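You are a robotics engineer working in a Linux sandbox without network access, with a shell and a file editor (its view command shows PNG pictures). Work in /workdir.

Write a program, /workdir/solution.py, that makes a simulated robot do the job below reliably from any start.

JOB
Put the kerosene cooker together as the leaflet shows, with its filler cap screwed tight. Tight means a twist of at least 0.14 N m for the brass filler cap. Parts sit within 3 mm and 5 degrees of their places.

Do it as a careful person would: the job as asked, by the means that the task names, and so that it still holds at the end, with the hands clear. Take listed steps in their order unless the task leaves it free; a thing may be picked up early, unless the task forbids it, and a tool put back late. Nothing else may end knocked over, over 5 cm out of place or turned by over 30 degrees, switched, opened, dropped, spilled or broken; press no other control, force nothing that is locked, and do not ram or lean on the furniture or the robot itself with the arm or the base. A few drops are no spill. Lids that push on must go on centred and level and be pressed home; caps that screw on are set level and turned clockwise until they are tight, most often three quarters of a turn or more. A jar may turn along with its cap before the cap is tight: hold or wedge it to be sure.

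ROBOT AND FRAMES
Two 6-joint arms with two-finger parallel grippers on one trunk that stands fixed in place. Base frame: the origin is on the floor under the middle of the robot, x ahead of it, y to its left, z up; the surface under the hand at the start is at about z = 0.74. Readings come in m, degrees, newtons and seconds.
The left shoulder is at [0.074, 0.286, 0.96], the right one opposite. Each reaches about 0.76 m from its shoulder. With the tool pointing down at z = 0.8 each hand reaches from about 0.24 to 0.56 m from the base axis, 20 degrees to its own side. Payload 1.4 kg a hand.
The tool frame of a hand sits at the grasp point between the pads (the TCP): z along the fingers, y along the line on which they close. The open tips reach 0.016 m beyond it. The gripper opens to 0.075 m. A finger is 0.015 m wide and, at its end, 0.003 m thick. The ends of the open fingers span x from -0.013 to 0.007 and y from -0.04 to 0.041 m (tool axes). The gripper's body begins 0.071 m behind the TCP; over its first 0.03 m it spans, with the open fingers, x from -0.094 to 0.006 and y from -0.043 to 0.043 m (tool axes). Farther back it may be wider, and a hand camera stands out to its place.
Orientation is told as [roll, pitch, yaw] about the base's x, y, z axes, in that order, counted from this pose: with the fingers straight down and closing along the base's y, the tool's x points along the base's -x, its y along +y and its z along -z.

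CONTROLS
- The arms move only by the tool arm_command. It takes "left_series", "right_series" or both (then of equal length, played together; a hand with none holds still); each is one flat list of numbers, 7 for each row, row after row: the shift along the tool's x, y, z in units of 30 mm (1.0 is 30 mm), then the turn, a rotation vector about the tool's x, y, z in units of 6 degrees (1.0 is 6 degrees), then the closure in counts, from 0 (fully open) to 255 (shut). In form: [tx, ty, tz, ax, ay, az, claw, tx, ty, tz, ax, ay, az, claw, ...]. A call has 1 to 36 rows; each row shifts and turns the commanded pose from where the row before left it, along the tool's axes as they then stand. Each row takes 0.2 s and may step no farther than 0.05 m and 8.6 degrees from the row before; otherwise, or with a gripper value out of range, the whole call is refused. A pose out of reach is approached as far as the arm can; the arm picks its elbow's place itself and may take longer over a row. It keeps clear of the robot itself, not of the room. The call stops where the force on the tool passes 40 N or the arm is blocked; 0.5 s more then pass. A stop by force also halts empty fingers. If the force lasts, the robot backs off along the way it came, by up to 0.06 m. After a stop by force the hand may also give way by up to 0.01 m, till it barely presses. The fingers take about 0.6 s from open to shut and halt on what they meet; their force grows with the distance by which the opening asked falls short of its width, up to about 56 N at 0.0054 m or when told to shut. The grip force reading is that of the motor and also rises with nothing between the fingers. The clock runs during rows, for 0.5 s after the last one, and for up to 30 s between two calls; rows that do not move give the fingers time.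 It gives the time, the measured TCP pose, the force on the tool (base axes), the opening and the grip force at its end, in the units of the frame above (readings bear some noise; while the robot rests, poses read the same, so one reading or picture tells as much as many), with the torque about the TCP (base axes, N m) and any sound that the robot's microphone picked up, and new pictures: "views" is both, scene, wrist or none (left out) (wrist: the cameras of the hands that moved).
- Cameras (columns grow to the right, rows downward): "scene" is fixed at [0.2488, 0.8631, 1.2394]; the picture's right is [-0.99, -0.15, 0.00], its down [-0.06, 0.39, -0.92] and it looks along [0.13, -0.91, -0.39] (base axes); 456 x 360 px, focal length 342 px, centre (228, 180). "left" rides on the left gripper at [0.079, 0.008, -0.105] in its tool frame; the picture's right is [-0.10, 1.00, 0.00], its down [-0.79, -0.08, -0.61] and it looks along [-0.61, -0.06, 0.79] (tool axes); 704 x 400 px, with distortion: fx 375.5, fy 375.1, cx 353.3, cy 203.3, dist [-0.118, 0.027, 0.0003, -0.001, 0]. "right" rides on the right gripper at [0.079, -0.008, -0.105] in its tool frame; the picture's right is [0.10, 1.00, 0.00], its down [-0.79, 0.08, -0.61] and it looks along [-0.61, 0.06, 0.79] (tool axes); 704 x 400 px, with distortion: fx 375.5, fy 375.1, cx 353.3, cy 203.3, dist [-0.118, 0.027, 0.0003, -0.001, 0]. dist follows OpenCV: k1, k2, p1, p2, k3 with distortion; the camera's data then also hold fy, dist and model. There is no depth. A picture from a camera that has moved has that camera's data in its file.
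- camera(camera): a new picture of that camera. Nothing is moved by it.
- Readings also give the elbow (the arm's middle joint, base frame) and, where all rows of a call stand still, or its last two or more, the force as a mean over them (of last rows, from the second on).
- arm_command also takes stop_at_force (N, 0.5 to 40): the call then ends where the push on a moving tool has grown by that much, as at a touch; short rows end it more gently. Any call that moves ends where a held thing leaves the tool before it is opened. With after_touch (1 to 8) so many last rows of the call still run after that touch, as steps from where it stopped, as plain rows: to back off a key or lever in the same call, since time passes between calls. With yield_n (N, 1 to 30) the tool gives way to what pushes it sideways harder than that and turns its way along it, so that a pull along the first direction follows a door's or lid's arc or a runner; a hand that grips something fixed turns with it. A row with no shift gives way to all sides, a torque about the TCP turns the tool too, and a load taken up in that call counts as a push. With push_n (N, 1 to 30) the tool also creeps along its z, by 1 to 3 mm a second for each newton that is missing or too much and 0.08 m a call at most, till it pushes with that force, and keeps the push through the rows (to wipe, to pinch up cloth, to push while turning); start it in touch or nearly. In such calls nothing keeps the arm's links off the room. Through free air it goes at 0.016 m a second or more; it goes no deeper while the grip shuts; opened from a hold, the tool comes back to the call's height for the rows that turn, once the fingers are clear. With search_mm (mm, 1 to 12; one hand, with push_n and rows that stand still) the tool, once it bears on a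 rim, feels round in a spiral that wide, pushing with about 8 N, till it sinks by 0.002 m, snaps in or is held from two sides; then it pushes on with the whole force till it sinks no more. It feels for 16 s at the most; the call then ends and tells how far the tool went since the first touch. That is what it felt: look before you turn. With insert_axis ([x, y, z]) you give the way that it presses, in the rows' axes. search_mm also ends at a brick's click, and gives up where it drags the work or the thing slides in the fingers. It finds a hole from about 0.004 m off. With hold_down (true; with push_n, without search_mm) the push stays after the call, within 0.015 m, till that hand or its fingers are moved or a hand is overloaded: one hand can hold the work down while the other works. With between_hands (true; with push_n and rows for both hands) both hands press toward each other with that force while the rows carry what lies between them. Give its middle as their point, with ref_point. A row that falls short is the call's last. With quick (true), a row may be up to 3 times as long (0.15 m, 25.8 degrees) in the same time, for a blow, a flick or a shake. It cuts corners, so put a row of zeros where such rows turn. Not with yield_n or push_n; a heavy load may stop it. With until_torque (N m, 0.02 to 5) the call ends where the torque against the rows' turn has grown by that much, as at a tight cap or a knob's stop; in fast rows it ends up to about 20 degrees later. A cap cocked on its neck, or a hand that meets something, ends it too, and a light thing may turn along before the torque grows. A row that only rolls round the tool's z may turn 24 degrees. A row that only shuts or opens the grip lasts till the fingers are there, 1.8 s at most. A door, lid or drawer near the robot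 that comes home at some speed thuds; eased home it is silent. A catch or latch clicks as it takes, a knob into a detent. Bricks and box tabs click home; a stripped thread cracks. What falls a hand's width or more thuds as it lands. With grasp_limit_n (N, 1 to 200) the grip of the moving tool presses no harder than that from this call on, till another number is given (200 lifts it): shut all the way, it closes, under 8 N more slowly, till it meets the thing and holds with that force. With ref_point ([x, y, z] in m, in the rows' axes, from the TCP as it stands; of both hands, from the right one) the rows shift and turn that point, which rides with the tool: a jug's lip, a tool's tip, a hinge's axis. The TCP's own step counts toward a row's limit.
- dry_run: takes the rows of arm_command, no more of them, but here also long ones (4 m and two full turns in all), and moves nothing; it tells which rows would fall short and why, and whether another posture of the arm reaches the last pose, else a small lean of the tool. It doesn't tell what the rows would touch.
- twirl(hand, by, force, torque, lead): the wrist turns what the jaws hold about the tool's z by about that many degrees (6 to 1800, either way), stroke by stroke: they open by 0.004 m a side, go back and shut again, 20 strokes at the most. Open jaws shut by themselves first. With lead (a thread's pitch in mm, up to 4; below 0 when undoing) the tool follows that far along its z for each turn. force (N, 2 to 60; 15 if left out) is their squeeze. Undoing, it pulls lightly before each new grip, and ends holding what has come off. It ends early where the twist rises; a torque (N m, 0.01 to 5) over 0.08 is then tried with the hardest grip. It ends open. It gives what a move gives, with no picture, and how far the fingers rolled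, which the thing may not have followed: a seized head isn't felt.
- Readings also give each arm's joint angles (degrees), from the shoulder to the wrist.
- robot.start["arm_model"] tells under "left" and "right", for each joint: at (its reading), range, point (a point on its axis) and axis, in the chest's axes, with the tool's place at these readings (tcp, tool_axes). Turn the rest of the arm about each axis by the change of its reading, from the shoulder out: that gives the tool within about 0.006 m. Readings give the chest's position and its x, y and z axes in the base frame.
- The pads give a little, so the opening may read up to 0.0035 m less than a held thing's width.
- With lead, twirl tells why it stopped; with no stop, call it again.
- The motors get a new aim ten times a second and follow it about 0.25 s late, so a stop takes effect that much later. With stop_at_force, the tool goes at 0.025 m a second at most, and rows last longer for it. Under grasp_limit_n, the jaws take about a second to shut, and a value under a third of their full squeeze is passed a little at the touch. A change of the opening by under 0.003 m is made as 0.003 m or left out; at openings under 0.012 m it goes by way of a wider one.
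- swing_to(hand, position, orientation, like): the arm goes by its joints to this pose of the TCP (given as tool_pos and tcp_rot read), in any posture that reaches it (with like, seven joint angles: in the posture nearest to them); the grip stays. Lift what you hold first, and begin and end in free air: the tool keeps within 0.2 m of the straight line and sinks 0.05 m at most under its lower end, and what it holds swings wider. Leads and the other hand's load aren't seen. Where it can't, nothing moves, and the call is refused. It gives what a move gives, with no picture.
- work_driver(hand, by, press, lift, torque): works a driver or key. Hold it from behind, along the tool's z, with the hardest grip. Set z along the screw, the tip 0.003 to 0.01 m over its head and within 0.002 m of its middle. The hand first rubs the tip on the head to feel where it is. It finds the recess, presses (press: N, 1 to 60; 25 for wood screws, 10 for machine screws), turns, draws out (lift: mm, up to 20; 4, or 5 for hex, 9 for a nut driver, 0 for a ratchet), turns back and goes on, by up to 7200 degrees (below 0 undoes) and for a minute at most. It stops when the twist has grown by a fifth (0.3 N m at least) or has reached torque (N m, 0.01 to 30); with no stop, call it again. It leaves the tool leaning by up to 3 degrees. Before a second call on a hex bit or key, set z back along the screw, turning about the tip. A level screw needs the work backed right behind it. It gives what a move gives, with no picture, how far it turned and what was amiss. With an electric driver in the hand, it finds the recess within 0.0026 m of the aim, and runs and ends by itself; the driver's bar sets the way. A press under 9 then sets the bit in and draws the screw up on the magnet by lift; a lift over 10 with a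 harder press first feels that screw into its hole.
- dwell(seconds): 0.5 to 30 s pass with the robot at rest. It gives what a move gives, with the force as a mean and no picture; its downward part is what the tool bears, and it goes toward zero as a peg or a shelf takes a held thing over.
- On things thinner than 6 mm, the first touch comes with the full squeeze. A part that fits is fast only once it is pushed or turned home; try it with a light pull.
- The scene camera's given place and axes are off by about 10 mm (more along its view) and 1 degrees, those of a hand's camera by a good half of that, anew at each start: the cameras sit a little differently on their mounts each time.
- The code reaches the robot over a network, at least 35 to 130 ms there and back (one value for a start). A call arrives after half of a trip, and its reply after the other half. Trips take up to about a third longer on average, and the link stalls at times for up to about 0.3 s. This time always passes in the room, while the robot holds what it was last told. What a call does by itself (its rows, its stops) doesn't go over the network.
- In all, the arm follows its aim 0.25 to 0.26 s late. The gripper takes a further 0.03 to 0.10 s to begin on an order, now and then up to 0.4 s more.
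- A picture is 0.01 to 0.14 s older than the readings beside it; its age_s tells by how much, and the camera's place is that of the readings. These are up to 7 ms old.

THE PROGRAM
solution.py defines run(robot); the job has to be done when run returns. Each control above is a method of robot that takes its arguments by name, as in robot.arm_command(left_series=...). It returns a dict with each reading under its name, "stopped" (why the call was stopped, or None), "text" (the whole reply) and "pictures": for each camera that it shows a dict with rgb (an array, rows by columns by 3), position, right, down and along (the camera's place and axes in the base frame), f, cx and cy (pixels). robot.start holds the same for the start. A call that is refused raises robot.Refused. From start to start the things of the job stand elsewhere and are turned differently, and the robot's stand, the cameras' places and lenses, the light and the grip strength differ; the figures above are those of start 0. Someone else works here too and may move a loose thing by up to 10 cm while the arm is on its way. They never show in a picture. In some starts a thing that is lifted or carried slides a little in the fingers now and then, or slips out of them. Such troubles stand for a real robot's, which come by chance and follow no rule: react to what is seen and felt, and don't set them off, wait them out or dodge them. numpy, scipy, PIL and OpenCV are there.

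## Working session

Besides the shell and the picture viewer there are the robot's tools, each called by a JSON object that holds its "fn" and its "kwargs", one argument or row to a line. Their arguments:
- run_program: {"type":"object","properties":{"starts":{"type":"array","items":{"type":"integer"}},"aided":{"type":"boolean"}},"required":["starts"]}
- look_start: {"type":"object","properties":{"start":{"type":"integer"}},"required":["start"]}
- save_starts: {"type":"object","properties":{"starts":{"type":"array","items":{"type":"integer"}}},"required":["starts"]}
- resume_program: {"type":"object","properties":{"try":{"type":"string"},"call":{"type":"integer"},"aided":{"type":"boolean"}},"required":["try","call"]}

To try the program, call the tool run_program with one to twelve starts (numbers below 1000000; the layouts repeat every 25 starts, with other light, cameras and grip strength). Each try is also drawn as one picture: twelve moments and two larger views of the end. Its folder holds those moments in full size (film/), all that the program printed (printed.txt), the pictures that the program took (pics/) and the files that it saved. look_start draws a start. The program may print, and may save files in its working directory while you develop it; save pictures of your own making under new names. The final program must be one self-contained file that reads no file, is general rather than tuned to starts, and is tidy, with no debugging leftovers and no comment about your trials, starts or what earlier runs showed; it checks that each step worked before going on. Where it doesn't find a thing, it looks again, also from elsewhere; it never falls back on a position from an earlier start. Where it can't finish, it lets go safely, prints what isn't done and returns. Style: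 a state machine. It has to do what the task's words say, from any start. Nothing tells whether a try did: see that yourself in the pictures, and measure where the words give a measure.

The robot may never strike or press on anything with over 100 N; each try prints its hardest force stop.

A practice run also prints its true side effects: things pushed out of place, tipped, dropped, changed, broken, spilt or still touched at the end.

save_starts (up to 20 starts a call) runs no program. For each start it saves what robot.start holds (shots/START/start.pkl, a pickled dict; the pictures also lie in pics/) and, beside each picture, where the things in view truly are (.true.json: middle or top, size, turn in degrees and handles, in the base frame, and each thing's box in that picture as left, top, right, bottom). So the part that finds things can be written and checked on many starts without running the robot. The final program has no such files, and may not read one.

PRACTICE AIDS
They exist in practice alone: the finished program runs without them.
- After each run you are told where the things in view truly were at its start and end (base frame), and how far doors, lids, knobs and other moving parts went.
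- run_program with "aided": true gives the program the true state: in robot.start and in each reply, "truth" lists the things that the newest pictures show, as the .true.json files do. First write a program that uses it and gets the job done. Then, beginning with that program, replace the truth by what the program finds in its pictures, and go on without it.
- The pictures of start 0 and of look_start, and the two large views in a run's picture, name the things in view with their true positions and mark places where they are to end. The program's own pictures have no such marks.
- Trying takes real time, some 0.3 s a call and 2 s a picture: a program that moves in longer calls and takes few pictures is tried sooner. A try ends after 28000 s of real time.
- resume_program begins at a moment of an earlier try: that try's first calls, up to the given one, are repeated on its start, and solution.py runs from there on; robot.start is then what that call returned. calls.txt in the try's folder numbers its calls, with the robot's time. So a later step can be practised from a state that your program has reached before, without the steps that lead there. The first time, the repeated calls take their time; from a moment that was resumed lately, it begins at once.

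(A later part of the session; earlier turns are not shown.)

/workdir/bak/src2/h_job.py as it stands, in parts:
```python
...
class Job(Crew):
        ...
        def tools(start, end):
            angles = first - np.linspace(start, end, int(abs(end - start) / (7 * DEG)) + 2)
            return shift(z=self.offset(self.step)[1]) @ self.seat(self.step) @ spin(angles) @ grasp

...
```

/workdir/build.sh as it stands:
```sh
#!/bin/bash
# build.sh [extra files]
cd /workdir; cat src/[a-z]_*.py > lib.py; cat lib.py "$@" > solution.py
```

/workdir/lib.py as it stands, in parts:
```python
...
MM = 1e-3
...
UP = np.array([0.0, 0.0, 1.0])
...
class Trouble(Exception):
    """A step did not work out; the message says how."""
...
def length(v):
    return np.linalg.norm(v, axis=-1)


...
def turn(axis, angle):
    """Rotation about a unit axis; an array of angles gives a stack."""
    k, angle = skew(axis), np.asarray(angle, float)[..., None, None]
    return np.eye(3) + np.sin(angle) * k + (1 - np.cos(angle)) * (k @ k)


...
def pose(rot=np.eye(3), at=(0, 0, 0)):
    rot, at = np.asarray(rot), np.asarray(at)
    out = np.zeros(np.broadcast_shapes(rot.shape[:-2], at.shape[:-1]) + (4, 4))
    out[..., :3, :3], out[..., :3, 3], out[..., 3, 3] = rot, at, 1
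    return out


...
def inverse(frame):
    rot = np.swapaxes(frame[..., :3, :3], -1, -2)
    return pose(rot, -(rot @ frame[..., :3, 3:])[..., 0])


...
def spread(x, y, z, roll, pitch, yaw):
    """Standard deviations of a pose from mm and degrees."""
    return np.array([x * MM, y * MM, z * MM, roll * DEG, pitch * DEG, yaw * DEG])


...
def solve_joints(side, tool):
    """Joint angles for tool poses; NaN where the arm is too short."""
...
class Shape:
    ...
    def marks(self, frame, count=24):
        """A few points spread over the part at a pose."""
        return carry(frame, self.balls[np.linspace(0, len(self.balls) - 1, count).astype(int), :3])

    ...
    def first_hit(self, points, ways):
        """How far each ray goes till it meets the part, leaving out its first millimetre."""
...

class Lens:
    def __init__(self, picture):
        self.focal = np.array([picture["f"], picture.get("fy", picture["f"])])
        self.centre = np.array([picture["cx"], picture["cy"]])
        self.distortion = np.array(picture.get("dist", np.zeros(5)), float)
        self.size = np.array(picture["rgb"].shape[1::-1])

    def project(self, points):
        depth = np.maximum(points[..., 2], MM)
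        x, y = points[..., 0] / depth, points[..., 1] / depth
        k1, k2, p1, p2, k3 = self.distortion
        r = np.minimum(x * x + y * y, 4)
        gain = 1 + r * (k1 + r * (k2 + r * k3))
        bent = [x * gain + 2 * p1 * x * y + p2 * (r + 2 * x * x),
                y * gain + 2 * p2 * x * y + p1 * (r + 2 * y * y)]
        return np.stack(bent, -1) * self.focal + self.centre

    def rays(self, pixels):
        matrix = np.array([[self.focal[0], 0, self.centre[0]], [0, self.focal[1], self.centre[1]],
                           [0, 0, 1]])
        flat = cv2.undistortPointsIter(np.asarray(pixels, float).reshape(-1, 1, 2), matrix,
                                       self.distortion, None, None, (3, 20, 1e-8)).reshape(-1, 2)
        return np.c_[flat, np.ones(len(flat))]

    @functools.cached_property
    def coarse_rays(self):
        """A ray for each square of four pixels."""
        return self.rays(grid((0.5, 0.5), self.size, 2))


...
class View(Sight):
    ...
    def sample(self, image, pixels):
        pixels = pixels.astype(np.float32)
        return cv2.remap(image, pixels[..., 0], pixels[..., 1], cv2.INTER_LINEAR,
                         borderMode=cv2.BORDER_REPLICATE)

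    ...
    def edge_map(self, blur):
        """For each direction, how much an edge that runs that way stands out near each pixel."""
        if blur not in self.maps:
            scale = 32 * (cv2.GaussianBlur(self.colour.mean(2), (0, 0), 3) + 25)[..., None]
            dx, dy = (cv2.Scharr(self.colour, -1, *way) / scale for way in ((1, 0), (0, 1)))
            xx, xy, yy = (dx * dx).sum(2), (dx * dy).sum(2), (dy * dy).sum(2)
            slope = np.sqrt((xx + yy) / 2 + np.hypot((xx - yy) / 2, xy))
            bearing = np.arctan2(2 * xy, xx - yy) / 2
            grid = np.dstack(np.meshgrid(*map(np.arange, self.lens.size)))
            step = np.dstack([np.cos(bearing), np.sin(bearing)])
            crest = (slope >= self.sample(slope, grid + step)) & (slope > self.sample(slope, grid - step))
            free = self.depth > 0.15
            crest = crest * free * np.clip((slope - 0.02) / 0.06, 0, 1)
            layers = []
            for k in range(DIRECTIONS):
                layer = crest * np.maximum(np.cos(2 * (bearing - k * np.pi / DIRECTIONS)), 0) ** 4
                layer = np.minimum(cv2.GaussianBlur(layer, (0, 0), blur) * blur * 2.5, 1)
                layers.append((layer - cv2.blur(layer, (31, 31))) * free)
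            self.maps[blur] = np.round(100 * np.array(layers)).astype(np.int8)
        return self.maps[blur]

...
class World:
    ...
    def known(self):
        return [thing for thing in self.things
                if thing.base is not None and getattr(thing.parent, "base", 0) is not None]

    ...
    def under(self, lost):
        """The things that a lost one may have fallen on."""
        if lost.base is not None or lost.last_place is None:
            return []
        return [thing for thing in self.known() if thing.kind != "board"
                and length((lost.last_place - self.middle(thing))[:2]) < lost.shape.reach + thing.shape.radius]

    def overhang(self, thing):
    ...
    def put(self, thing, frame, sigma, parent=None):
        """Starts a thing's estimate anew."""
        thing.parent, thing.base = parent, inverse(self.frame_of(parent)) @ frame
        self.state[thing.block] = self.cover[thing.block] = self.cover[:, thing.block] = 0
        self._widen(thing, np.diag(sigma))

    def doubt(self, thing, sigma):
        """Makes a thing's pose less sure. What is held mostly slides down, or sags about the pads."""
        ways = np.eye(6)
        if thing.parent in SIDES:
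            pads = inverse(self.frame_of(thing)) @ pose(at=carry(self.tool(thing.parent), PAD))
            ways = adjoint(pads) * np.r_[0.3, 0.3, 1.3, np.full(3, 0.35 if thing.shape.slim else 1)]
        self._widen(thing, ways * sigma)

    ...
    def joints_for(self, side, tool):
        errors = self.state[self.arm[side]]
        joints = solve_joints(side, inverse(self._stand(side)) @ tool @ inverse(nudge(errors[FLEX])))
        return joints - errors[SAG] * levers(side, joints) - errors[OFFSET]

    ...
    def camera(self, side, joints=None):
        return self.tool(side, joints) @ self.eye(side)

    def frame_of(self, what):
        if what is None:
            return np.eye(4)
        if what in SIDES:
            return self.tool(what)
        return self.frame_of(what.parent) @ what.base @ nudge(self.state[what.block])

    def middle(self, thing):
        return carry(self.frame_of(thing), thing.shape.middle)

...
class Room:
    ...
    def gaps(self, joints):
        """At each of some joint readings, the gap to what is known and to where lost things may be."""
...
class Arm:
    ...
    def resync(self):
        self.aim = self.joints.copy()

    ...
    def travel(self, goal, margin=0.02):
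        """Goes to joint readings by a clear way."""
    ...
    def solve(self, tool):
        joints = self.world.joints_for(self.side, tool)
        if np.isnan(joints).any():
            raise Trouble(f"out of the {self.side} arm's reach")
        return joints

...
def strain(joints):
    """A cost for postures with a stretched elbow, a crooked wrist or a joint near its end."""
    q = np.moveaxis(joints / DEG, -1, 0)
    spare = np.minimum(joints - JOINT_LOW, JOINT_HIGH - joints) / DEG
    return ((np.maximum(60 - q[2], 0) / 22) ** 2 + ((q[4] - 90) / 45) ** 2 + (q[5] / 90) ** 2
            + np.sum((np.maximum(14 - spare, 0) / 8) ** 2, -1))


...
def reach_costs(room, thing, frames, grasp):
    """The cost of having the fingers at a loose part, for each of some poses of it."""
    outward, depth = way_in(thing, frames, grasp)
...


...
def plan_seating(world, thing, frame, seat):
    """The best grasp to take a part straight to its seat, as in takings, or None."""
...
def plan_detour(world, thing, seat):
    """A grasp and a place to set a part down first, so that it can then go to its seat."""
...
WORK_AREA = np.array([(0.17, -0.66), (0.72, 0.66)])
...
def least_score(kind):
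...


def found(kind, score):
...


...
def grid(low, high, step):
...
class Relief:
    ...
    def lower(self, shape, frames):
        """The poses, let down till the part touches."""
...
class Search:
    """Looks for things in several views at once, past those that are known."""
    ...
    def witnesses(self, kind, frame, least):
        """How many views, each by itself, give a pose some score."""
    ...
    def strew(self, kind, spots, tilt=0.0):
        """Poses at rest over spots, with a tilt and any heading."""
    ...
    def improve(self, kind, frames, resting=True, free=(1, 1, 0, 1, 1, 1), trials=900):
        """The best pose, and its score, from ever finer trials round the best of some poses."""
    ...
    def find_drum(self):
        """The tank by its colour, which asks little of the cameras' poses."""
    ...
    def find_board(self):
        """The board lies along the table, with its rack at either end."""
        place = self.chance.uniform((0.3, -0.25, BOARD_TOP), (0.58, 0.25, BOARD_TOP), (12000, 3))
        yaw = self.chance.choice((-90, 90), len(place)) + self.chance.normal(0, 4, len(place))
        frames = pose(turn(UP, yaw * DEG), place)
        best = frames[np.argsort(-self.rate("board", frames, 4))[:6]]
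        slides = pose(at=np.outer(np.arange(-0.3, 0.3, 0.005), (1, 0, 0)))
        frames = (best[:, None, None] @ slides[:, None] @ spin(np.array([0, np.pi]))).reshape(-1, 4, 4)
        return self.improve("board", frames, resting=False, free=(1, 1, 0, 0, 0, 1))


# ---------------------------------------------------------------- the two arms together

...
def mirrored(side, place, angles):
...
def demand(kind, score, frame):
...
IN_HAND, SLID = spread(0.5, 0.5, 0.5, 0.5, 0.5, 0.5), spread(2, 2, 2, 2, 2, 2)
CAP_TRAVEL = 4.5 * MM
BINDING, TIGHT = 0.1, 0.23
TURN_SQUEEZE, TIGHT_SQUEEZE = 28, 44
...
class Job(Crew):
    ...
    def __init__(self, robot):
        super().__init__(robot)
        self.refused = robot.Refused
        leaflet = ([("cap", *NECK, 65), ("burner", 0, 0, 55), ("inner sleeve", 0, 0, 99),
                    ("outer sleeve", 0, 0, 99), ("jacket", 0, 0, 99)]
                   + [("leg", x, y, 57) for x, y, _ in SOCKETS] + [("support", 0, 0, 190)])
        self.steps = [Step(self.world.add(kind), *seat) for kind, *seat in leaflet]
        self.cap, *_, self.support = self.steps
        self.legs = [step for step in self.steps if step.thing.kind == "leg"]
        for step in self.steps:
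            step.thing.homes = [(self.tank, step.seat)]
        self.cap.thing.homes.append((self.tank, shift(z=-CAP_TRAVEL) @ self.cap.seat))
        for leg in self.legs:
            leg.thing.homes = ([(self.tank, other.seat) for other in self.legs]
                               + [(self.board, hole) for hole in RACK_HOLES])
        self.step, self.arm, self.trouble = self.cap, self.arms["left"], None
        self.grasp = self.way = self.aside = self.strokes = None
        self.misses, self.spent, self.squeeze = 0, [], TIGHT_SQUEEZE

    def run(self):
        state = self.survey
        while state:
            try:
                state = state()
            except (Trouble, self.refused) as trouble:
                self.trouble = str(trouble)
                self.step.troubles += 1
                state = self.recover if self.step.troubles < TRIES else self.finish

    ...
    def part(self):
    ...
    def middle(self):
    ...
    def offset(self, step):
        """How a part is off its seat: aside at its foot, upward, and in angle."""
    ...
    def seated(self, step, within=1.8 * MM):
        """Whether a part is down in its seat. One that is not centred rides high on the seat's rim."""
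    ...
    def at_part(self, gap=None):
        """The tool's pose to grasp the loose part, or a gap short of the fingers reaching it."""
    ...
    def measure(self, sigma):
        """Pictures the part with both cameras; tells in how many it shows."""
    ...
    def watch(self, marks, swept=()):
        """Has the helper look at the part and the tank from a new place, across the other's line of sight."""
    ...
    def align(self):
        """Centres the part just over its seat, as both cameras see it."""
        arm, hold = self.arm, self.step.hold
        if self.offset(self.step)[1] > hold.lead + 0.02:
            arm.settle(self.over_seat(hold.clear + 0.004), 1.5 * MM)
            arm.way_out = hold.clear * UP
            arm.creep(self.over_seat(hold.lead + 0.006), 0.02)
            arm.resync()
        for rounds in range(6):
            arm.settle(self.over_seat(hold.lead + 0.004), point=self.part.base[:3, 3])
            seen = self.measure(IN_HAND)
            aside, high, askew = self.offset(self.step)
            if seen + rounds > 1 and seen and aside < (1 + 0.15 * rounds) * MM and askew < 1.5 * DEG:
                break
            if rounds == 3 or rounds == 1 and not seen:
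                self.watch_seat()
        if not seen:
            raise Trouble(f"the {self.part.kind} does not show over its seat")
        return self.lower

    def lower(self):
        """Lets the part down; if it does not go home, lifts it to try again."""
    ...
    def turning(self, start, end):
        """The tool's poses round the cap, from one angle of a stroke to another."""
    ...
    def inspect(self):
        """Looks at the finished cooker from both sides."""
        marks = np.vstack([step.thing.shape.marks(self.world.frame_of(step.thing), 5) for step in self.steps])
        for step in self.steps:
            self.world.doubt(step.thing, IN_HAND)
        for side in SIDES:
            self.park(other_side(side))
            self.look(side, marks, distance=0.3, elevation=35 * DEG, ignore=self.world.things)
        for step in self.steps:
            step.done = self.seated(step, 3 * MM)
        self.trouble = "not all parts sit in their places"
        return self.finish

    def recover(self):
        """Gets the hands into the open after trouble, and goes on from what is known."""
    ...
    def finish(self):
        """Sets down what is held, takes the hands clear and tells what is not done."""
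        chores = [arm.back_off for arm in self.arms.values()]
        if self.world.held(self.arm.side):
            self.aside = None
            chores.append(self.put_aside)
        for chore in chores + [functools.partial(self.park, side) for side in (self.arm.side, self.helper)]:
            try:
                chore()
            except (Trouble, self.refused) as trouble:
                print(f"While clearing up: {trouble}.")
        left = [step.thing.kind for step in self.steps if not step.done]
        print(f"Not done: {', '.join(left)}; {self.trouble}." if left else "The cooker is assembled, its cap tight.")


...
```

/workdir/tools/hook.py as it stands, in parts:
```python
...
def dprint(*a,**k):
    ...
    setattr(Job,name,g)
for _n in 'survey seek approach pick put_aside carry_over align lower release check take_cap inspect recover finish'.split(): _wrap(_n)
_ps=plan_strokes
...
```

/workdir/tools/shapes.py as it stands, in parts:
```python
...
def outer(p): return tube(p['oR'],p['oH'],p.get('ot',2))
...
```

```bash
cd /workdir; export OMP_NUM_THREADS=1; awk 'length>110{print FILENAME":"FNR": "$0}' src/*.py; cat > /tmp/unused.py <<'E'
import ast,re,collections
s=open('/workdir/lib.py').read();t=ast.parse(s)
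names=collections.Counter(re.findall(r'[A-Za-z_]\w*',s))
for n in ast.walk(t):
    if isinstance(n,(ast.FunctionDef,ast.ClassDef)) and names[n.name]<2: print('def',n.name)
    if isinstance(n,ast.Name) and isinstance(n.ctx,ast.Store) and names[n.id]<2: print('var',n.id,n.lineno)
    if isinstance(n,ast.Attribute) and isinstance(n.ctx,ast.Store) and names[n.attr]<2: print('attr',n.attr)
    if isinstance(n,ast.alias) and names[n.asname or n.name]<2: print('imp',n.name)
for f in ast.walk(t):
    if isinstance(f,ast.FunctionDef):
        st={n.id for n in ast.walk(f) if isinstance(n,ast.Name) and isinstance(n.ctx,ast.Store)}|{a.arg for a in f.args.args}
        ld={n.id for n in ast.walk(f) if isinstance(n,ast.Name) and isinstance(n.ctx,ast.Load)}
        u=st-ld-{'_','self'}
        if u: print(f.name,f.lineno,u)
E
python3 /tmp/unused.py
```

```text
src/c_vision.py:148:             dark, light = np.percentile(self.sample(self.colour, self.lens.project(points)[None]).mean(2), (8, 92))
src/d_world.py:99:                 and length((lost.last_place - self.middle(thing))[:2]) < lost.shape.reach + thing.shape.radius]
src/d_world.py:103:         return max([min(lost.shape.reach, 0.06) for lost in self.things if thing in self.under(lost)], default=0)
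src/f_plan.py:68:         costs[fine] = np.where(gaps.min(0) > (0.3 - 2 * slack) * MM, strain(joints).max(0) + 6 * tight, np.inf)
src/f_plan.py:143:         costs = reach_costs(room, thing, frames, grasp) + (tilt % 90 > 0) + 4 * (lying != (thing.kind == "leg"))
src/g_search.py:102:             far[near] = shape.first_hit(np.tile(back[:3, 3], (near.sum(), 1)), ways[near]) / length(rays[near])
src/g_search.py:182:         spots = grid(*WORK_AREA, 7 * MM) if around is None else grid(around[:2] - 0.15, around[:2] + 0.15, 4 * MM)
src/g_search.py:183:         trials = [self.strew(kind, np.tile(spots, (4 if np.sin(tilt) > 0.1 else 1, 1)), tilt) for tilt in tilts]
src/g_search.py:191:         frames = self.relief.lower(shape, pose(rot, chance.normal(around, 0.03, (count, 3)) - rot @ shape.middle))
src/g_search.py:202:             moves += self.chance.normal(size=moves.shape) * self.chance.random((len(moves), 1)) * part * ranges
src/g_search.py:203:             swung = pads @ pose(turn((0, 1, 0), moves[:, 0]), np.outer(moves[:, 1], (1, 0, 0))) @ inverse(pads)
src/h_job.py:74:                 aim = mirrored(side, place, angles + self.world.chance.uniform(-stray, stray, 3) * (1, 0.4, 0))
src/h_job.py:86:             world.put(tank, demand("drum", *Search(world, views).find_drum()), spread(20, 20, 0.3, 0.2, 0.2, 0))
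src/h_job.py:167:             if earlier and found(thing.kind, score) and search.witnesses(kind, frame, least_score(thing.kind)) > 1:
src/h_job.py:179:                 wishes = {"distance": 0.17 + thing.shape.reach, "spent": [view.camera[:3, 3] for view in last],
src/h_job.py:293:         """If the held part does not show in the views of both cameras, finds how it has moved in the fingers."""
src/h_job.py:413:         _, side, turned, grasp, *aside = plan_seating(world, part, frame, seat) or plan_detour(world, part, seat)
src/h_job.py:429:             goals = world.joints_for(arm.side, np.array([self.at_part(gap) for gap in (0.06, 0.045, 0.03, 0.015)]))
src/h_job.py:573:             if not (self.watch(part.shape.marks(self.world.frame_of(part))) and self.seated(self.step, 2.5 * MM)):
src/h_job.py:617:         self.watch(cap.shape.marks(world.frame_of(cap)), self.arm.solve(self.turning(0, self.strokes[2])[::-3]))
src/h_job.py:682:         print(f"Not done: {', '.join(left)}; {self.trouble}." if left else "The cooker is assembled, its cap tight.")
def __len__
edges 647 {'eye'}
hides 656 {'eye'}
align 2330 {'high'}
```

```bash
cd /workdir; export OMP_NUM_THREADS=1; cat > /tmp/e2.py <<'E'
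from tools.ed import *
sub('src/c_vision.py',
('''            dark, light = np.percentile(self.sample(self.colour, self.lens.project(points)[None]).mean(2), (8, 92))
''','''            colours = self.sample(self.colour, self.lens.project(points)[None])
            dark, light = np.percentile(colours.mean(2), (8, 92))
'''),
('''            grid = np.dstack(np.meshgrid(*map(np.arange, self.lens.size)))
            step = np.dstack([np.cos(bearing), np.sin(bearing)])
            crest = (slope >= self.sample(slope, grid + step)) & (slope > self.sample(slope, grid - step))
''','''            here = np.dstack(np.meshgrid(*map(np.arange, self.lens.size)))
            step = np.dstack([np.cos(bearing), np.sin(bearing)])
            crest = (slope >= self.sample(slope, here + step)) & (slope > self.sample(slope, here - step))
'''),
('''class Lens:
''','''class Lens:
    """Takes points in a camera's frame to pixels, and pixels to rays."""

'''))
sub('src/d_world.py',
('''        return [thing for thing in self.known() if thing.kind != "board"
                and length((lost.last_place - self.middle(thing))[:2]) < lost.shape.reach + thing.shape.radius]
''','''        return [thing for thing in self.known() if thing.kind != "board" and
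                length((lost.last_place - self.middle(thing))[:2]) < lost.shape.reach + thing.shape.radius]
'''),
('''        return max([min(lost.shape.reach, 0.06) for lost in self.things if thing in self.under(lost)], default=0)
''','''        reaches = [lost.shape.reach for lost in self.things if thing in self.under(lost)]
        return min(max(reaches, default=0), 0.06)
'''))
sub('src/f_plan.py',
('''        costs[fine] = np.where(gaps.min(0) > (0.3 - 2 * slack) * MM, strain(joints).max(0) + 6 * tight, np.inf)
''','''        passable = gaps.min(0) > (0.3 - 2 * slack) * MM
        costs[fine] = np.where(passable, strain(joints).max(0) + 6 * tight, np.inf)
'''),
('''        costs = reach_costs(room, thing, frames, grasp) + (tilt % 90 > 0) + 4 * (lying != (thing.kind == "leg"))
''','''        unsteady = (tilt % 90 > 0) + 4 * (lying != (thing.kind == "leg"))
        costs = reach_costs(room, thing, frames, grasp) + unsteady
'''))
sub('src/g_search.py',
('''            far[near] = shape.first_hit(np.tile(back[:3, 3], (near.sum(), 1)), ways[near]) / length(rays[near])
''','''            eyes = np.tile(back[:3, 3], (near.sum(), 1))
            far[near] = shape.first_hit(eyes, ways[near]) / length(rays[near])
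'''),
('''        spots = grid(*WORK_AREA, 7 * MM) if around is None else grid(around[:2] - 0.15, around[:2] + 0.15, 4 * MM)
        trials = [self.strew(kind, np.tile(spots, (4 if np.sin(tilt) > 0.1 else 1, 1)), tilt) for tilt in tilts]
        return max((self.improve(kind, frames) for frames in trials), key=lambda found: found[0])
''','''        if around is None:
            spots = grid(*WORK_AREA, 7 * MM)
        else:
            spots = grid(around[:2] - 0.15, around[:2] + 0.15, 4 * MM)
        trials = [self.strew(kind, np.tile(spots, (4 if np.sin(tilt) > 0.1 else 1, 1)), tilt)
                  for tilt in tilts]
        return max((self.improve(kind, frames) for frames in trials), key=lambda result: result[0])
'''),
('''        frames = self.relief.lower(shape, pose(rot, chance.normal(around, 0.03, (count, 3)) - rot @ shape.middle))
''','''        places = chance.normal(around, 0.03, (count, 3)) - rot @ shape.middle
        frames = self.relief.lower(shape, pose(rot, places))
'''),
('''            moves += self.chance.normal(size=moves.shape) * self.chance.random((len(moves), 1)) * part * ranges
            swung = pads @ pose(turn((0, 1, 0), moves[:, 0]), np.outer(moves[:, 1], (1, 0, 0))) @ inverse(pads)
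            frames = swung @ frame @ pose(at=np.outer(moves[:, 2], UP))
''','''            scatter = self.chance.normal(size=moves.shape) * self.chance.random((len(moves), 1))
            moves += scatter * part * ranges
            swung = pose(turn((0, 1, 0), moves[:, 0]), np.outer(moves[:, 1], (1, 0, 0)))
            frames = pads @ swung @ inverse(pads) @ frame @ pose(at=np.outer(moves[:, 2], UP))
'''),
('''        return self.improve("board", frames, resting=False, free=(1, 1, 0, 0, 0, 1))

''','''        return self.improve("board", frames, resting=False, free=(1, 1, 0, 0, 0, 1))


'''))
sub('src/h_job.py',
('''                aim = mirrored(side, place, angles + self.world.chance.uniform(-stray, stray, 3) * (1, 0.4, 0))
                arm.travel(solve_joints(side, aim))
''','''                strayed = angles + self.world.chance.uniform(-stray, stray, 3) * (1, 0.4, 0)
                arm.travel(solve_joints(side, mirrored(side, place, strayed)))
'''),
('''            world.put(tank, demand("drum", *Search(world, views).find_drum()), spread(20, 20, 0.3, 0.2, 0.2, 0))
''','''            frame = demand("drum", *Search(world, views).find_drum())
            world.put(tank, frame, spread(20, 20, 0.3, 0.2, 0.2, 0))
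'''),
('''            if earlier and found(thing.kind, score) and search.witnesses(kind, frame, least_score(thing.kind)) > 1:
''','''            agreed = earlier and search.witnesses(kind, frame, least_score(thing.kind)) > 1
            if agreed and found(thing.kind, score):
'''),
('''                wishes = {"distance": 0.17 + thing.shape.reach, "spent": [view.camera[:3, 3] for view in last],
''','''                wishes = {"distance": 0.17 + thing.shape.reach,
                          "spent": [view.camera[:3, 3] for view in last],
'''),
('''"""If the held part does not show in the views of both cameras, finds how it has moved in the fingers."""''',
 '''"""If the held part does not show to both cameras, finds how it has moved in the fingers."""'''),
('''        _, side, turned, grasp, *aside = plan_seating(world, part, frame, seat) or plan_detour(world, part, seat)
''','''        plan = plan_seating(world, part, frame, seat) or plan_detour(world, part, seat)
        _, side, turned, grasp, *aside = plan
'''),
('''            goals = world.joints_for(arm.side, np.array([self.at_part(gap) for gap in (0.06, 0.045, 0.03, 0.015)]))
''','''            tools = np.array([self.at_part(gap) for gap in (0.06, 0.045, 0.03, 0.015)])
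            goals = world.joints_for(arm.side, tools)
'''),
('''            if not (self.watch(part.shape.marks(self.world.frame_of(part))) and self.seated(self.step, 2.5 * MM)):
''','''            seen = self.watch(part.shape.marks(self.world.frame_of(part)))
            if not (seen and self.seated(self.step, 2.5 * MM)):
'''),
('''        self.watch(cap.shape.marks(world.frame_of(cap)), self.arm.solve(self.turning(0, self.strokes[2])[::-3]))
''','''        swept = self.arm.solve(self.turning(0, self.strokes[2])[::-3])
        self.watch(cap.shape.marks(world.frame_of(cap)), swept)
'''),
('''        left = [step.thing.kind for step in self.steps if not step.done]
        print(f"Not done: {', '.join(left)}; {self.trouble}." if left else "The cooker is assembled, its cap tight.")
''','''        left = ", ".join(step.thing.kind for step in self.steps if not step.done)
        print(f"Not done: {left}; {self.trouble}." if left else "The cooker is assembled, its cap tight.")
'''),
('''            aside, high, askew = self.offset(self.step)
            if seen + rounds''','''            aside, _, askew = self.offset(self.step)
            if seen + rounds'''),
('''        arm.resync()
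        self.measure(SLID)
        if self.misses > 1:
''','''        arm.resync()
        for leg in self.legs if self.step is self.support else ():
            self.world.doubt(leg.thing, SWAY)
        self.measure(SLID)
        if self.misses > 1:
'''),
('''CAP_TRAVEL = 4.5 * MM
''','''SWAY = spread(0, 0, 0, 0.6, 0.6, 0)
CAP_TRAVEL = 4.5 * MM
'''))
E
PYTHONPATH=. python3 /tmp/e2.py; ./build.sh; awk 'length>110{print FILENAME":"FNR": "$0}' src/*.py; grep -n -B3 '^# -----' lib.py | grep -v '^--' | cut -c1-80; cd tools; (python3 fake.py 0 5 2>&1 | tail -6)
```

```text
24-    """A step did not work out; the message says how."""
25-
26-
27:# ---------------------------------------------------------------- geometry
104-    return np.array([x * MM, y * MM, z * MM, roll * DEG, pitch * DEG, yaw * 
105-
106-
107:# ---------------------------------------------------------------- the robot
225-    return np.concatenate([centres, np.full(centres.shape[:-1] + (1,), 0.045
226-
227-
228:# ---------------------------------------------------------------- shapes of
433-}
434-
435-
436:# ---------------------------------------------------------------- pictures
622-    return error, np.c_[slope, np.cross(points, slope)]
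623-
624-
625:# ---------------------------------------------------------------- the estim
1043-            and (sizes.max() >= 1 or angle_between(a, b) < np.arcsin(sizes)
1044-
1045-
1046:# ---------------------------------------------------------------- room to 
1335-        return view
1336-
1337-
1338:# ---------------------------------------------------------------- choosing
1576-    return joints[min(order, key=lambda k: cost[k] - 8 * seen[k].mean())]
1577-
1578-
1579:# ---------------------------------------------------------------- finding 
1832-
1833-
1834-
1835:# ---------------------------------------------------------------- the two 
2022-        raise Trouble(f"the {thing.kind} is not to be found")
2023-
2024-
2025:# ---------------------------------------------------------------- the job
Traceback (most recent call last):
  File "/workdir/tools/fake.py", line 64, in <module>
    for st in sys.argv[1:]: t=time.time();R=Fake(int(st));out=[];S.NOTES.clear();S.PICS.clear();print('==',st);S.run(R);print(*out,'cpu %.0f'%(time.time()-t))
                                                                 ^^^^^^^
AttributeError: module 'solution' has no attribute 'NOTES'
```

```bash
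cd /workdir; export OMP_NUM_THREADS=1; cat > /tmp/e3.py <<'E'
from tools.ed import *
s=open('/workdir/src/g_search.py').read().rstrip('\n')+'\n\n\n';open('/workdir/src/g_search.py','w').write(s)
sub('src/h_job.py',
('''        self.refused = robot.Refused
''','''        self.mishaps = (Trouble, robot.Refused, ValueError)
'''),
('''            except (Trouble, self.refused) as trouble:
                self.trouble''','''            except self.mishaps as trouble:
                self.trouble'''),
('''            except (Trouble, self.refused) as trouble:
                print''','''            except self.mishaps as trouble:
                print'''),
('''        self.trouble = "not all parts sit in their places"
''','''        self.trouble = "not all parts sit in their places"
        if [step for step in self.steps if not step.done] == [self.support]:
            raise Trouble("the support does not sit in its place")
'''))
sub('tools/hook.py',
('''            raise
    setattr''','''            raise
        except ValueError as e:
            if not getattr(e,'told',0): e.told=1;dprint(traceback.format_exc());NOTES.append(f'c{SPY.n}:VALUEERROR')
            raise
    setattr'''),
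("lower release","lower centre release"))
E
PYTHONPATH=. python3 /tmp/e3.py; tail -c 120 src/g_search.py | od -c | tail -3; head -c 30 src/h_job.py | od -c | head -2; ./build.sh tools/hook.py; grep -n -B4 'the two arms together' lib.py; cd tools; (python3 fake.py 0 5 2>&1 | tail -6)
```

```text
0000140   e   =   (   1   ,       1   ,       0   ,       0   ,       0
0000160   ,       1   )   )  \n  \n  \n
0000170
0000000   #       -   -   -   -   -   -   -   -   -   -   -   -   -   -
0000020   -   -   -   -   -   -   -   -   -   -   -   -   -   -
1830-        frames = (best[:, None, None] @ slides[:, None] @ spin(np.array([0, np.pi]))).reshape(-1, 4, 4)
1831-        return self.improve("board", frames, resting=False, free=(1, 1, 0, 0, 0, 1))
1832-
1833-
1834:# ---------------------------------------------------------------- the two arms together
c431 p136 t870 cpu31 []
cap:r0 bur:r10 inn:l28 out:l36 jac:l36 leg:r20 leg:r28 leg:r20 leg:r10 sup:r20 cpu 31
== 5
The cooker is assembled, its cap tight.
c425 p134 t861 cpu66 []
cap:r10 bur:l10 inn:l20 out:l28 jac:l28 leg:l52 leg:r28 leg:r28 leg:r20 sup:r28 cpu 35
```

{"fn": "run_program", "kwargs": {
  "starts": [33,38,39,40,42,27],
  "aided": true
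}}

```text
start 33: the program ran to its end; ended at 1873 s after 773 calls; force stops 0; side effects: none; picture: runs/027_start33/film.png
truly, at the start (base frame, m): teal kerosene tank middle [0.486, -0.061, 0.787], turned -90.0 degrees; wick burner middle [0.364, 0.109, 0.791], turned -176.0 degrees; capped inner sleeve middle [0.336, 0.32, 0.791], turned -64.0 degrees; pierced outer sleeve middle [0.571, 0.261, 0.789], turned 83.0 degrees; red heat jacket middle [0.532, 0.124, 0.797], turned -90.0 degrees; cooker leg middle [0.34, -0.405, 0.827], turned -90.0 degrees; cooker leg middle [0.41, -0.406, 0.827], turned -90.0 degrees; cooker leg middle [0.48, -0.406, 0.827], turned -90.0 degrees; cooker leg middle [0.55, -0.406, 0.827], turned -90.0 degrees; black pan support middle [0.532, -0.258, 0.765], turned 6.0 degrees; brass filler cap middle [0.284, -0.187, 0.762], turned 73.0 degrees; cream work board middle [0.446, -0.061, 0.754], turned -90.0 degrees
truly, at the end (base frame, m): teal kerosene tank middle [0.485, -0.06, 0.787], turned -90.0 degrees; wick burner middle [0.484, -0.06, 0.846], turned 160.0 degrees; capped inner sleeve middle [0.485, -0.06, 0.89], turned -147.0 degrees; pierced outer sleeve middle [0.485, -0.059, 0.888], turned 32.0 degrees; red heat jacket middle [0.485, -0.061, 0.896], turned -84.0 degrees; cooker leg middle [0.431, -0.116, 0.882], turned -44.0 degrees; cooker leg middle [0.43, -0.005, 0.882], turned -34.0 degrees; cooker leg middle [0.54, -0.005, 0.882], turned -45.0 degrees; cooker leg middle [0.541, -0.115, 0.882], turned -54.0 degrees; black pan support middle [0.485, -0.06, 0.954], turned 1.0 degrees; brass filler cap middle [0.409, -0.06, 0.822], turned 82.0 degrees
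The cooker is assembled, its cap tight.
c773 p235 t1873 cpu208 ['c466:fingers did not close on', 'BH731']

start 38: the program ran to its end; ended at 1739 s after 699 calls; force stops 0; side effects: none; picture: runs/027_start38/film.png
truly, at the start (base frame, m): teal kerosene tank middle [0.438, -0.077, 0.787], turned -89.0 degrees; wick burner middle [0.268, 0.129, 0.791], turned 100.0 degrees; capped inner sleeve middle [0.298, 0.328, 0.791], turned 45.0 degrees; pierced outer sleeve middle [0.515, 0.277, 0.789], turned 53.0 degrees; red heat jacket middle [0.479, 0.109, 0.797], turned -89.0 degrees; cooker leg middle [0.3, -0.425, 0.827], turned -89.0 degrees; cooker leg middle [0.37, -0.424, 0.827], turned -89.0 degrees; cooker leg middle [0.44, -0.422, 0.827], turned -89.0 degrees; cooker leg middle [0.51, -0.421, 0.827], turned -89.0 degrees; black pan support middle [0.522, -0.306, 0.765], turned -93.0 degrees; brass filler cap middle [0.429, -0.464, 0.762], turned -124.0 degrees; cream work board middle [0.398, -0.078, 0.754], turned -89.0 degrees
truly, at the end (base frame, m): teal kerosene tank middle [0.438, -0.077, 0.787], turned -89.0 degrees; wick burner middle [0.438, -0.076, 0.846], turned 61.0 degrees; capped inner sleeve middle [0.437, -0.075, 0.89], turned -57.0 degrees; pierced outer sleeve middle [0.437, -0.075, 0.888], turned 6.0 degrees; red heat jacket middle [0.437, -0.077, 0.896], turned -68.0 degrees; cooker leg middle [0.382, -0.023, 0.882], turned -11.0 degrees; cooker leg middle [0.383, -0.133, 0.882], turned -33.0 degrees; cooker leg middle [0.493, -0.131, 0.882], turned -33.0 degrees; cooker leg middle [0.492, -0.022, 0.882], turned -45.0 degrees; black pan support middle [0.437, -0.077, 0.954], turned -89.0 degrees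; brass filler cap middle [0.362, -0.078, 0.822], turned 0.0 degrees; cream work board middle [0.398, -0.078, 0.754], turned -89.0 degrees
The cooker is assembled, its cap tight.
c699 p207 t1739 cpu217 ['H464']

start 39: the program ran to its end; ended at 1761 s after 708 calls; force stops 0; side effects: none; picture: runs/027_start39/film.png
truly, at the start (base frame, m): teal kerosene tank middle [0.495, 0.068, 0.787], turned -88.0 degrees; wick burner middle [0.348, 0.336, 0.791], turned 151.0 degrees; capped inner sleeve middle [0.322, 0.104, 0.791], turned -162.0 degrees; pierced outer sleeve middle [0.543, 0.394, 0.789], turned 5.0 degrees; red heat jacket middle [0.534, 0.255, 0.797], turned -88.0 degrees; cooker leg middle [0.361, -0.281, 0.827], turned -88.0 degrees; cooker leg middle [0.431, -0.279, 0.827], turned -88.0 degrees; cooker leg middle [0.501, -0.277, 0.827], turned -88.0 degrees; cooker leg middle [0.571, -0.274, 0.827], turned -88.0 degrees; black pan support middle [0.608, -0.141, 0.765], turned -97.0 degrees; brass filler cap middle [0.394, -0.208, 0.762], turned 62.0 degrees
truly, at the end (base frame, m): teal kerosene tank middle [0.495, 0.068, 0.787], turned -88.0 degrees; wick burner middle [0.494, 0.068, 0.846], turned 118.0 degrees; capped inner sleeve middle [0.494, 0.069, 0.89], turned -156.0 degrees; pierced outer sleeve middle [0.493, 0.069, 0.888], turned -21.0 degrees; red heat jacket middle [0.494, 0.069, 0.896], turned -109.0 degrees; cooker leg middle [0.548, 0.124, 0.882], turned -77.0 degrees; cooker leg middle [0.551, 0.014, 0.882], turned -44.0 degrees; cooker leg middle [0.442, 0.011, 0.882], turned -44.0 degrees; cooker leg middle [0.438, 0.121, 0.882], turned -42.0 degrees; black pan support middle [0.495,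 0.068, 0.954], turned -89.0 degrees; brass filler cap middle [0.419, 0.066, 0.822], turned 79.0 degrees
The cooker is assembled, its cap tight.
c708 p206 t1761 cpu216 ['H331', 'H460', 'BH657']

start 40: the program ran to its end; ended at 1800 s after 737 calls; force stops 0; side effects: none; picture: runs/027_start40/film.png
truly, at the start (base frame, m): teal kerosene tank middle [0.49, 0.07, 0.787], turned -90.0 degrees; wick burner middle [0.35, 0.294, 0.791], turned 180.0 degrees; capped inner sleeve middle [0.477, 0.36, 0.791], turned -115.0 degrees; pierced outer sleeve middle [0.583, 0.395, 0.789], turned 134.0 degrees; red heat jacket middle [0.535, 0.255, 0.797], turned -90.0 degrees; cooker leg middle [0.345, -0.275, 0.827], turned -90.0 degrees; cooker leg middle [0.415, -0.275, 0.827], turned -90.0 degrees; cooker leg middle [0.485, -0.275, 0.827], turned -90.0 degrees; cooker leg middle [0.555, -0.275, 0.827], turned -90.0 degrees; black pan support middle [0.515, -0.148, 0.765], turned 165.0 degrees; brass filler cap middle [0.338, -0.155, 0.762], turned -128.0 degrees
truly, at the end (base frame, m): teal kerosene tank middle [0.49, 0.07, 0.787], turned -90.0 degrees; wick burner middle [0.489, 0.071, 0.846], turned 148.0 degrees; red heat jacket middle [0.488, 0.07, 0.896], turned -115.0 degrees; cooker leg middle [0.546, 0.125, 0.882], turned -79.0 degrees; cooker leg middle [0.545, 0.015, 0.882], turned -45.0 degrees; cooker leg middle [0.436, 0.016, 0.882], turned -45.0 degrees; cooker leg middle [0.436, 0.126, 0.882], turned -45.0 degrees; black pan support middle [0.491, 0.071, 0.955], turned 180.0 degrees; brass filler cap middle [0.414, 0.071, 0.822], turned -112.0 degrees
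The cooker is assembled, its cap tight.
c737 p212 t1800 cpu208 ['STOP173', 'BH699']

start 42: the program ran to its end; ended at 1722 s after 674 calls; force stops 0; side effects: none; picture: runs/027_start42/film.png
truly, at the start (base frame, m): teal kerosene tank middle [0.486, 0.014, 0.787], turned -89.0 degrees; wick burner middle [0.352, 0.325, 0.791], turned -125.0 degrees; capped inner sleeve middle [0.329, 0.001, 0.791], turned 90.0 degrees; pierced outer sleeve middle [0.572, 0.318, 0.789], turned 28.0 degrees; red heat jacket middle [0.529, 0.199, 0.797], turned -89.0 degrees; cooker leg middle [0.345, -0.333, 0.827], turned -89.0 degrees; cooker leg middle [0.415, -0.332, 0.827], turned -89.0 degrees; cooker leg middle [0.485, -0.331, 0.827], turned -89.0 degrees; black pan support middle [0.57, -0.197, 0.765], turned -75.0 degrees; brass filler cap middle [0.444, -0.397, 0.762], turned -177.0 degrees
truly, at the end (base frame, m): teal kerosene tank middle [0.486, 0.014, 0.787], turned -90.0 degrees; wick burner middle [0.486, 0.016, 0.846], turned -157.0 degrees; capped inner sleeve middle [0.486, 0.016, 0.89], turned 108.0 degrees; pierced outer sleeve middle [0.485, 0.015, 0.888], turned -7.0 degrees; red heat jacket middle [0.485, 0.016, 0.896], turned -121.0 degrees; cooker leg middle [0.541, 0.069, 0.882], turned -79.0 degrees; cooker leg middle [0.431, -0.041, 0.882], turned -46.0 degrees; cooker leg middle [0.541, -0.041, 0.882], turned -46.0 degrees; cooker leg middle [0.431, 0.069, 0.882], turned -34.0 degrees; black pan support middle [0.485, 0.014, 0.954], turned -90.0 degrees; brass filler cap middle [0.41, 0.014, 0.822], turned -38.0 degrees
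The cooker is assembled, its cap tight.
c674 p198 t1722 cpu201 ['H478']

start 27: the program ran to its end; ended at 1612 s after 636 calls; force stops 0; side effects: none; picture: runs/027_start27/film.png
truly, at the start (base frame, m): teal kerosene tank middle [0.442, 0.043, 0.787], turned -90.0 degrees; wick burner middle [0.259, 0.065, 0.791], turned -96.0 degrees; capped inner sleeve middle [0.436, 0.449, 0.791], turned -60.0 degrees; pierced outer sleeve middle [0.489, 0.358, 0.789], turned -90.0 degrees; red heat jacket middle [0.488, 0.228, 0.797], turned -90.0 degrees; cooker leg middle [0.296, -0.301, 0.827], turned -90.0 degrees; cooker leg middle [0.366, -0.301, 0.827], turned -90.0 degrees; cooker leg middle [0.436, -0.302, 0.827], turned -90.0 degrees; cooker leg middle [0.506, -0.302, 0.827], turned -90.0 degrees; black pan support middle [0.539, -0.176, 0.765], turned 125.0 degrees; brass filler cap middle [0.527, -0.369, 0.762], turned -47.0 degrees
truly, at the end (base frame, m): teal kerosene tank middle [0.442, 0.043, 0.787], turned -91.0 degrees; wick burner middle [0.443, 0.042, 0.846], turned -67.0 degrees; capped inner sleeve middle [0.442, 0.043, 0.89], turned -115.0 degrees; pierced outer sleeve middle [0.443, 0.043, 0.888], turned -132.0 degrees; red heat jacket middle [0.443, 0.043, 0.896], turned -110.0 degrees; cooker leg middle [0.498, 0.098, 0.882], turned -57.0 degrees; cooker leg middle [0.497, -0.012, 0.882], turned -46.0 degrees; cooker leg middle [0.387, -0.011, 0.882], turned -45.0 degrees; cooker leg middle [0.388, 0.099, 0.882], turned -46.0 degrees; black pan support middle [0.442, 0.043, 0.954], turned 179.0 degrees; brass filler cap middle [0.366, 0.044, 0.822], turned 59.0 degrees
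The cooker is assembled, its cap tight.
c636 p187 t1612 cpu187 []
```

```bash
cd /workdir; export OMP_NUM_THREADS=1; python3 tools/ends.py 027 | head -6; cat tools/seg.sh; echo; tools/seg.sh 027_start33 452 500 170; echo ...; grep -h -A1 -B3 'STOP' runs/027_start40/dev.txt | cut -c1-330; grep -h BEHIND runs/027*/dev.txt | cut -c1-200
```

```text
027_start27 sup [  0.   0. 167.] |0.0| dyaw 0.0 tilt 0 legs mean [ 0.5  0.5 95. ] [0, 0, 0, 0] bur1.4 inn0.0 out1.0 hea1.0
027_start33 sup [  0.   0. 167.] |0.0| dyaw 1.0 tilt 0 legs mean [ 0.5 -0.3 95. ] [1, 1, 1, 1] bur1.0 inn0.0 out1.0 hea1.0
027_start38 sup [ -1.   0. 167.] |1.0| dyaw 0.0 tilt 0 legs mean [-0.5 -0.3 95. ] [1, 0, 0, 0] bur1.0 inn2.2 out2.2 hea1.0
027_start39 sup [  0.   0. 167.] |0.0| dyaw -1.0 tilt 0 legs mean [-0.2 -0.5 95. ] [0, 0, 0, 0] bur1.0 inn1.4 out2.2 hea1.4
027_start40 sup [  1.   1. 168.] |1.4| dyaw 0.0 tilt 0 legs mean [ 0.8  0.5 95. ] [1, 1, 1, 1] bur1.4 inn1.4 out1.4 hea2.0
027_start42 sup [ -1.   0. 167.] |1.0| dyaw 0.0 tilt 0 legs mean [ 0.  0. 95.] [0, 1, 0, 1] bur2.0 inn2.0 out1.4 hea2.2
#!/bin/bash
# seg.sh run from_call to_call
awk -v a=$2 -v b=$3 '{if (match($0,/ c[0-9]+ /)) n=substr($0,RSTART+2,RLENGTH-3)+0} n>=a && n<=b' /workdir/runs/$1/dev.txt | sed 's/ cpu[0-9]*//; s/ est tilt/ et/; s/  */ /g' | cut -c1-${4:-170}

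 p136 c457 r w15.0 b78 JAC45 | true [-184. 47. 45.] tilt 0 yaw -90.0 err [-1.9 -2.1 0.1] et 0.1
 p137 c461 r w15.0 b72 JAC59 | true [-184. 47. 45.] tilt 0 yaw -90.0 err [-0.4 -1.5 0.2] et 0.1
pick [jacket] c463 t1122 right q[38.3 54.7 61.7 19.1 95.3 11. ]
 p138 c464 r w15.0 b70 JAC58 t56 | true [-184. 47. 45.] tilt 0 yaw -90.0 err [-0.9 -1.4 0. ] et 0.1
 TROUBLE the fingers did not close on the jacket as they should
recover [jacket] c466 t1125 right q[38.3 54.8 61.6 19.3 95.1 11. ]
seek [jacket] c467 t1129 right q[38.3 54.5 58.1 23.8 95.2 11.1] jacket
 p139 c473 l w0.0 t46 b36 b60 i37 o49 l36 s47 jacket lost: [([0.531, 0.123, 0.797], 0)]
 p140 c476 l w0.0 t28 b49 c36 b40 o36 l53 l51 s32 jacket lost: [([0.531, 0.123, 0.797], 0)]
approach [jacket] c476 t1149 right q[-34. -8. 105.8 67.2 87.5 -8.3]
 p141 c481 r w14.9 b80 JAC40 | true [-183. 46. 45.] tilt 0 yaw -88.0 err [-0.3 -1.4 0. ] et 0.3
 p142 c485 r w14.9 b69 JAC56 | true [-183. 46. 45.] tilt 0 yaw -88.0 err [-0.4 -1.6 0. ] et 0.1
pick [jacket] c489 t1192 right q[39. 54.3 63.3 18.3 97.6 13.4]
 p143 c490 r w14.9 b69 JAC54 t59 | true [-183. 46. 45.] tilt 0 yaw -88.0 err [-0.6 -1.6 0. ] et 0.0
 p144 c494 r w2.0 b67 JAC61 | true [-183. 43. 71.] tilt 1 yaw -87.0 err [-0.5 -1. -0.1] et 1.0
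carry_over [jacket] c494 t1200 right q[39. 53. 59.9 23.4 97.6 13.3]
 p145 c498 r w2.0 b82 JAC62 off 1.1 106.8 1.1 | true [ 0. 1. 250.] tilt 1 yaw -85.0 err [ 0.1 -0.5 0.8] et 1.1
...
   stroke c162 sq28 [0.03, 0.01, 0.02]
  p39 c169 r w0.0 t45 b52 b44 i24 o37 j60 off 0.1 0.4 0.2 | true [ -0. -76.  71.] tilt 0 yaw -85.0 err [-0.1 -0.1  4.4] est tilt 0.2
   stroke c170 sq28 [0.04, 0.0, 0.04]
  STOP 173 stopped in row 9 (left hand): the held thing left the tool; the commanded pose is now the measured one
recover [cap] c174 t462 cpu71 left q[-35.4  49.   67.5  58.2  91.   17.2]
  BEHIND 731 right aim [36.6 39.5 45.  75.4 85.1 -4.9] at [36.4 40.3 40.5 76.1 87.7 -5.2] tcp [ 439.7  -16.9 1020.2] F [-5.0, -3.6, -6.6] clock: 1773.2 left_tool_pos: [0.2684, 0.4406, 0.9969] left_tcp
  BEHIND 657 right aim [ 43.5  42.6  43.3  35.9 100.6  -9.4] at [ 44.   39.7  49.   33.9 100.7  -9.6] tcp [ 520.4   87.4 1047.4] F [-4.0, -3.5, -4.8] clock: 1641.8 left_tool_pos: [0.2701, 0.4388, 0.99
  BEHIND 699 left aim [-48.   24.8  65.3  24.5  90.2   3.2] at [-49.   21.8  71.3  22.4  90.1   3.4] tcp [ 429.5 -119.5 1101.5] F [3.4, -5.1, -0.6] clock: 1709.2 left_tool_pos: [0.4321, -0.1238, 1.108
```

```bash
cd /workdir; export OMP_NUM_THREADS=1; tools/seg.sh 027_start40 170 200 150 | head -14; cp -r src bak/src7; ./build.sh; python3 -c "import solution; print('ok')"; wc solution.py; grep -nE "open\(|pickle|truth|print\(|import |TODO" solution.py; grep -nE '^\s*#' solution.py | grep -v -- '-----'; md5sum solution.py
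```

```text
 stroke c170 sq28 [0.04, 0.0, 0.04]
 STOP 173 stopped in row 9 (left hand): the held thing left the tool; the commanded pose is now the measured one
recover [cap] c174 t462 left q[-35.4 49. 67.5 58.2 91. 17.2]
take_cap [cap] c175 t466 left q[-35.4 48.1 62.5 65.1 90.4 17.2]
 strokes left pitch 0 first -315 span 150
 p40 c179 l w44.5 t44 b73 b47 i28 j62 s46 CAP55 off 0.7 -0.5 0.1 | true [ -1. -76. 70.] tilt 0 yaw -111.0 err [ 1. -0.7 4.5] et 0.1
 p41 c182 l w44.5 t48 b72 CAP53 b50 s47 off 0.5 -3.4 0.2 | true [ -1. -76. 70.] tilt 0 yaw -111.0 err [0.5 0.1 1.6] et 0.2
 p42 c190 r w0.0 t48 b67 CAP29 i16 o34 j57 off 0.5 -3.4 0.2 | true [ -1. -76. 70.] tilt 0 yaw -111.0 err [0.5 0.1 1.6] et 0.2
 p43 c194 r w0.0 t43 b56 CAP34 b40 j61 s49 l35 off 0.9 -4.4 0.2 | true [ -1. -76. 70.] tilt 0 yaw -111.0 err [0.2 0.4 0.6] et 0.2
 p44 c198 r w0.0 t42 b56 CAP41 b39 o38 j57 off 0.8 -4.4 0.2 | true [ -1. -76. 70.] tilt 0 yaw -111.0 err [0.2 0.4 0.6] et 0.2
ok
  2531  14865 124208 solution.py
8:import functools
9:import itertools
11:import cv2
12:import numpy as np
13:from scipy.optimize import linear_sum_assignment
14:from scipy.sparse.csgraph import dijkstra
15:from scipy.spatial.transform import Rotation
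2525:                print(f"While clearing up: {trouble}.")
2527:        print(f"Not done: {left}; {self.trouble}." if left else "The cooker is assembled, its cap tight.")
176:# A finger in the tool frame, with y counted outward from its pad.
439:# The scores at which a thing counts as seen, and as seen clearly.
552:        # One side of a slim rod alone is easily taken for another edge.
637:# Some edges of these parts hardly ever show, so their scores are scaled up.
778:    # Where things are, and how that changes with the state.
835:    # Pictures.
911:                    # The model's width and height are a little unsure, and so say little of distance.
1581:# Hue and its tolerance (degrees), and the ranges of saturation and of brightness.
1836:# Poses of the left tool (place; heading, pitch, roll); the right one's are their mirror images.
2074:    # What the states have in common.
2193:    # The states.
2281:        # A low part is pinched with the fingertips right down on what it lies on.
dd7468c4c113566e18e82673b6652dbb  solution.py
```

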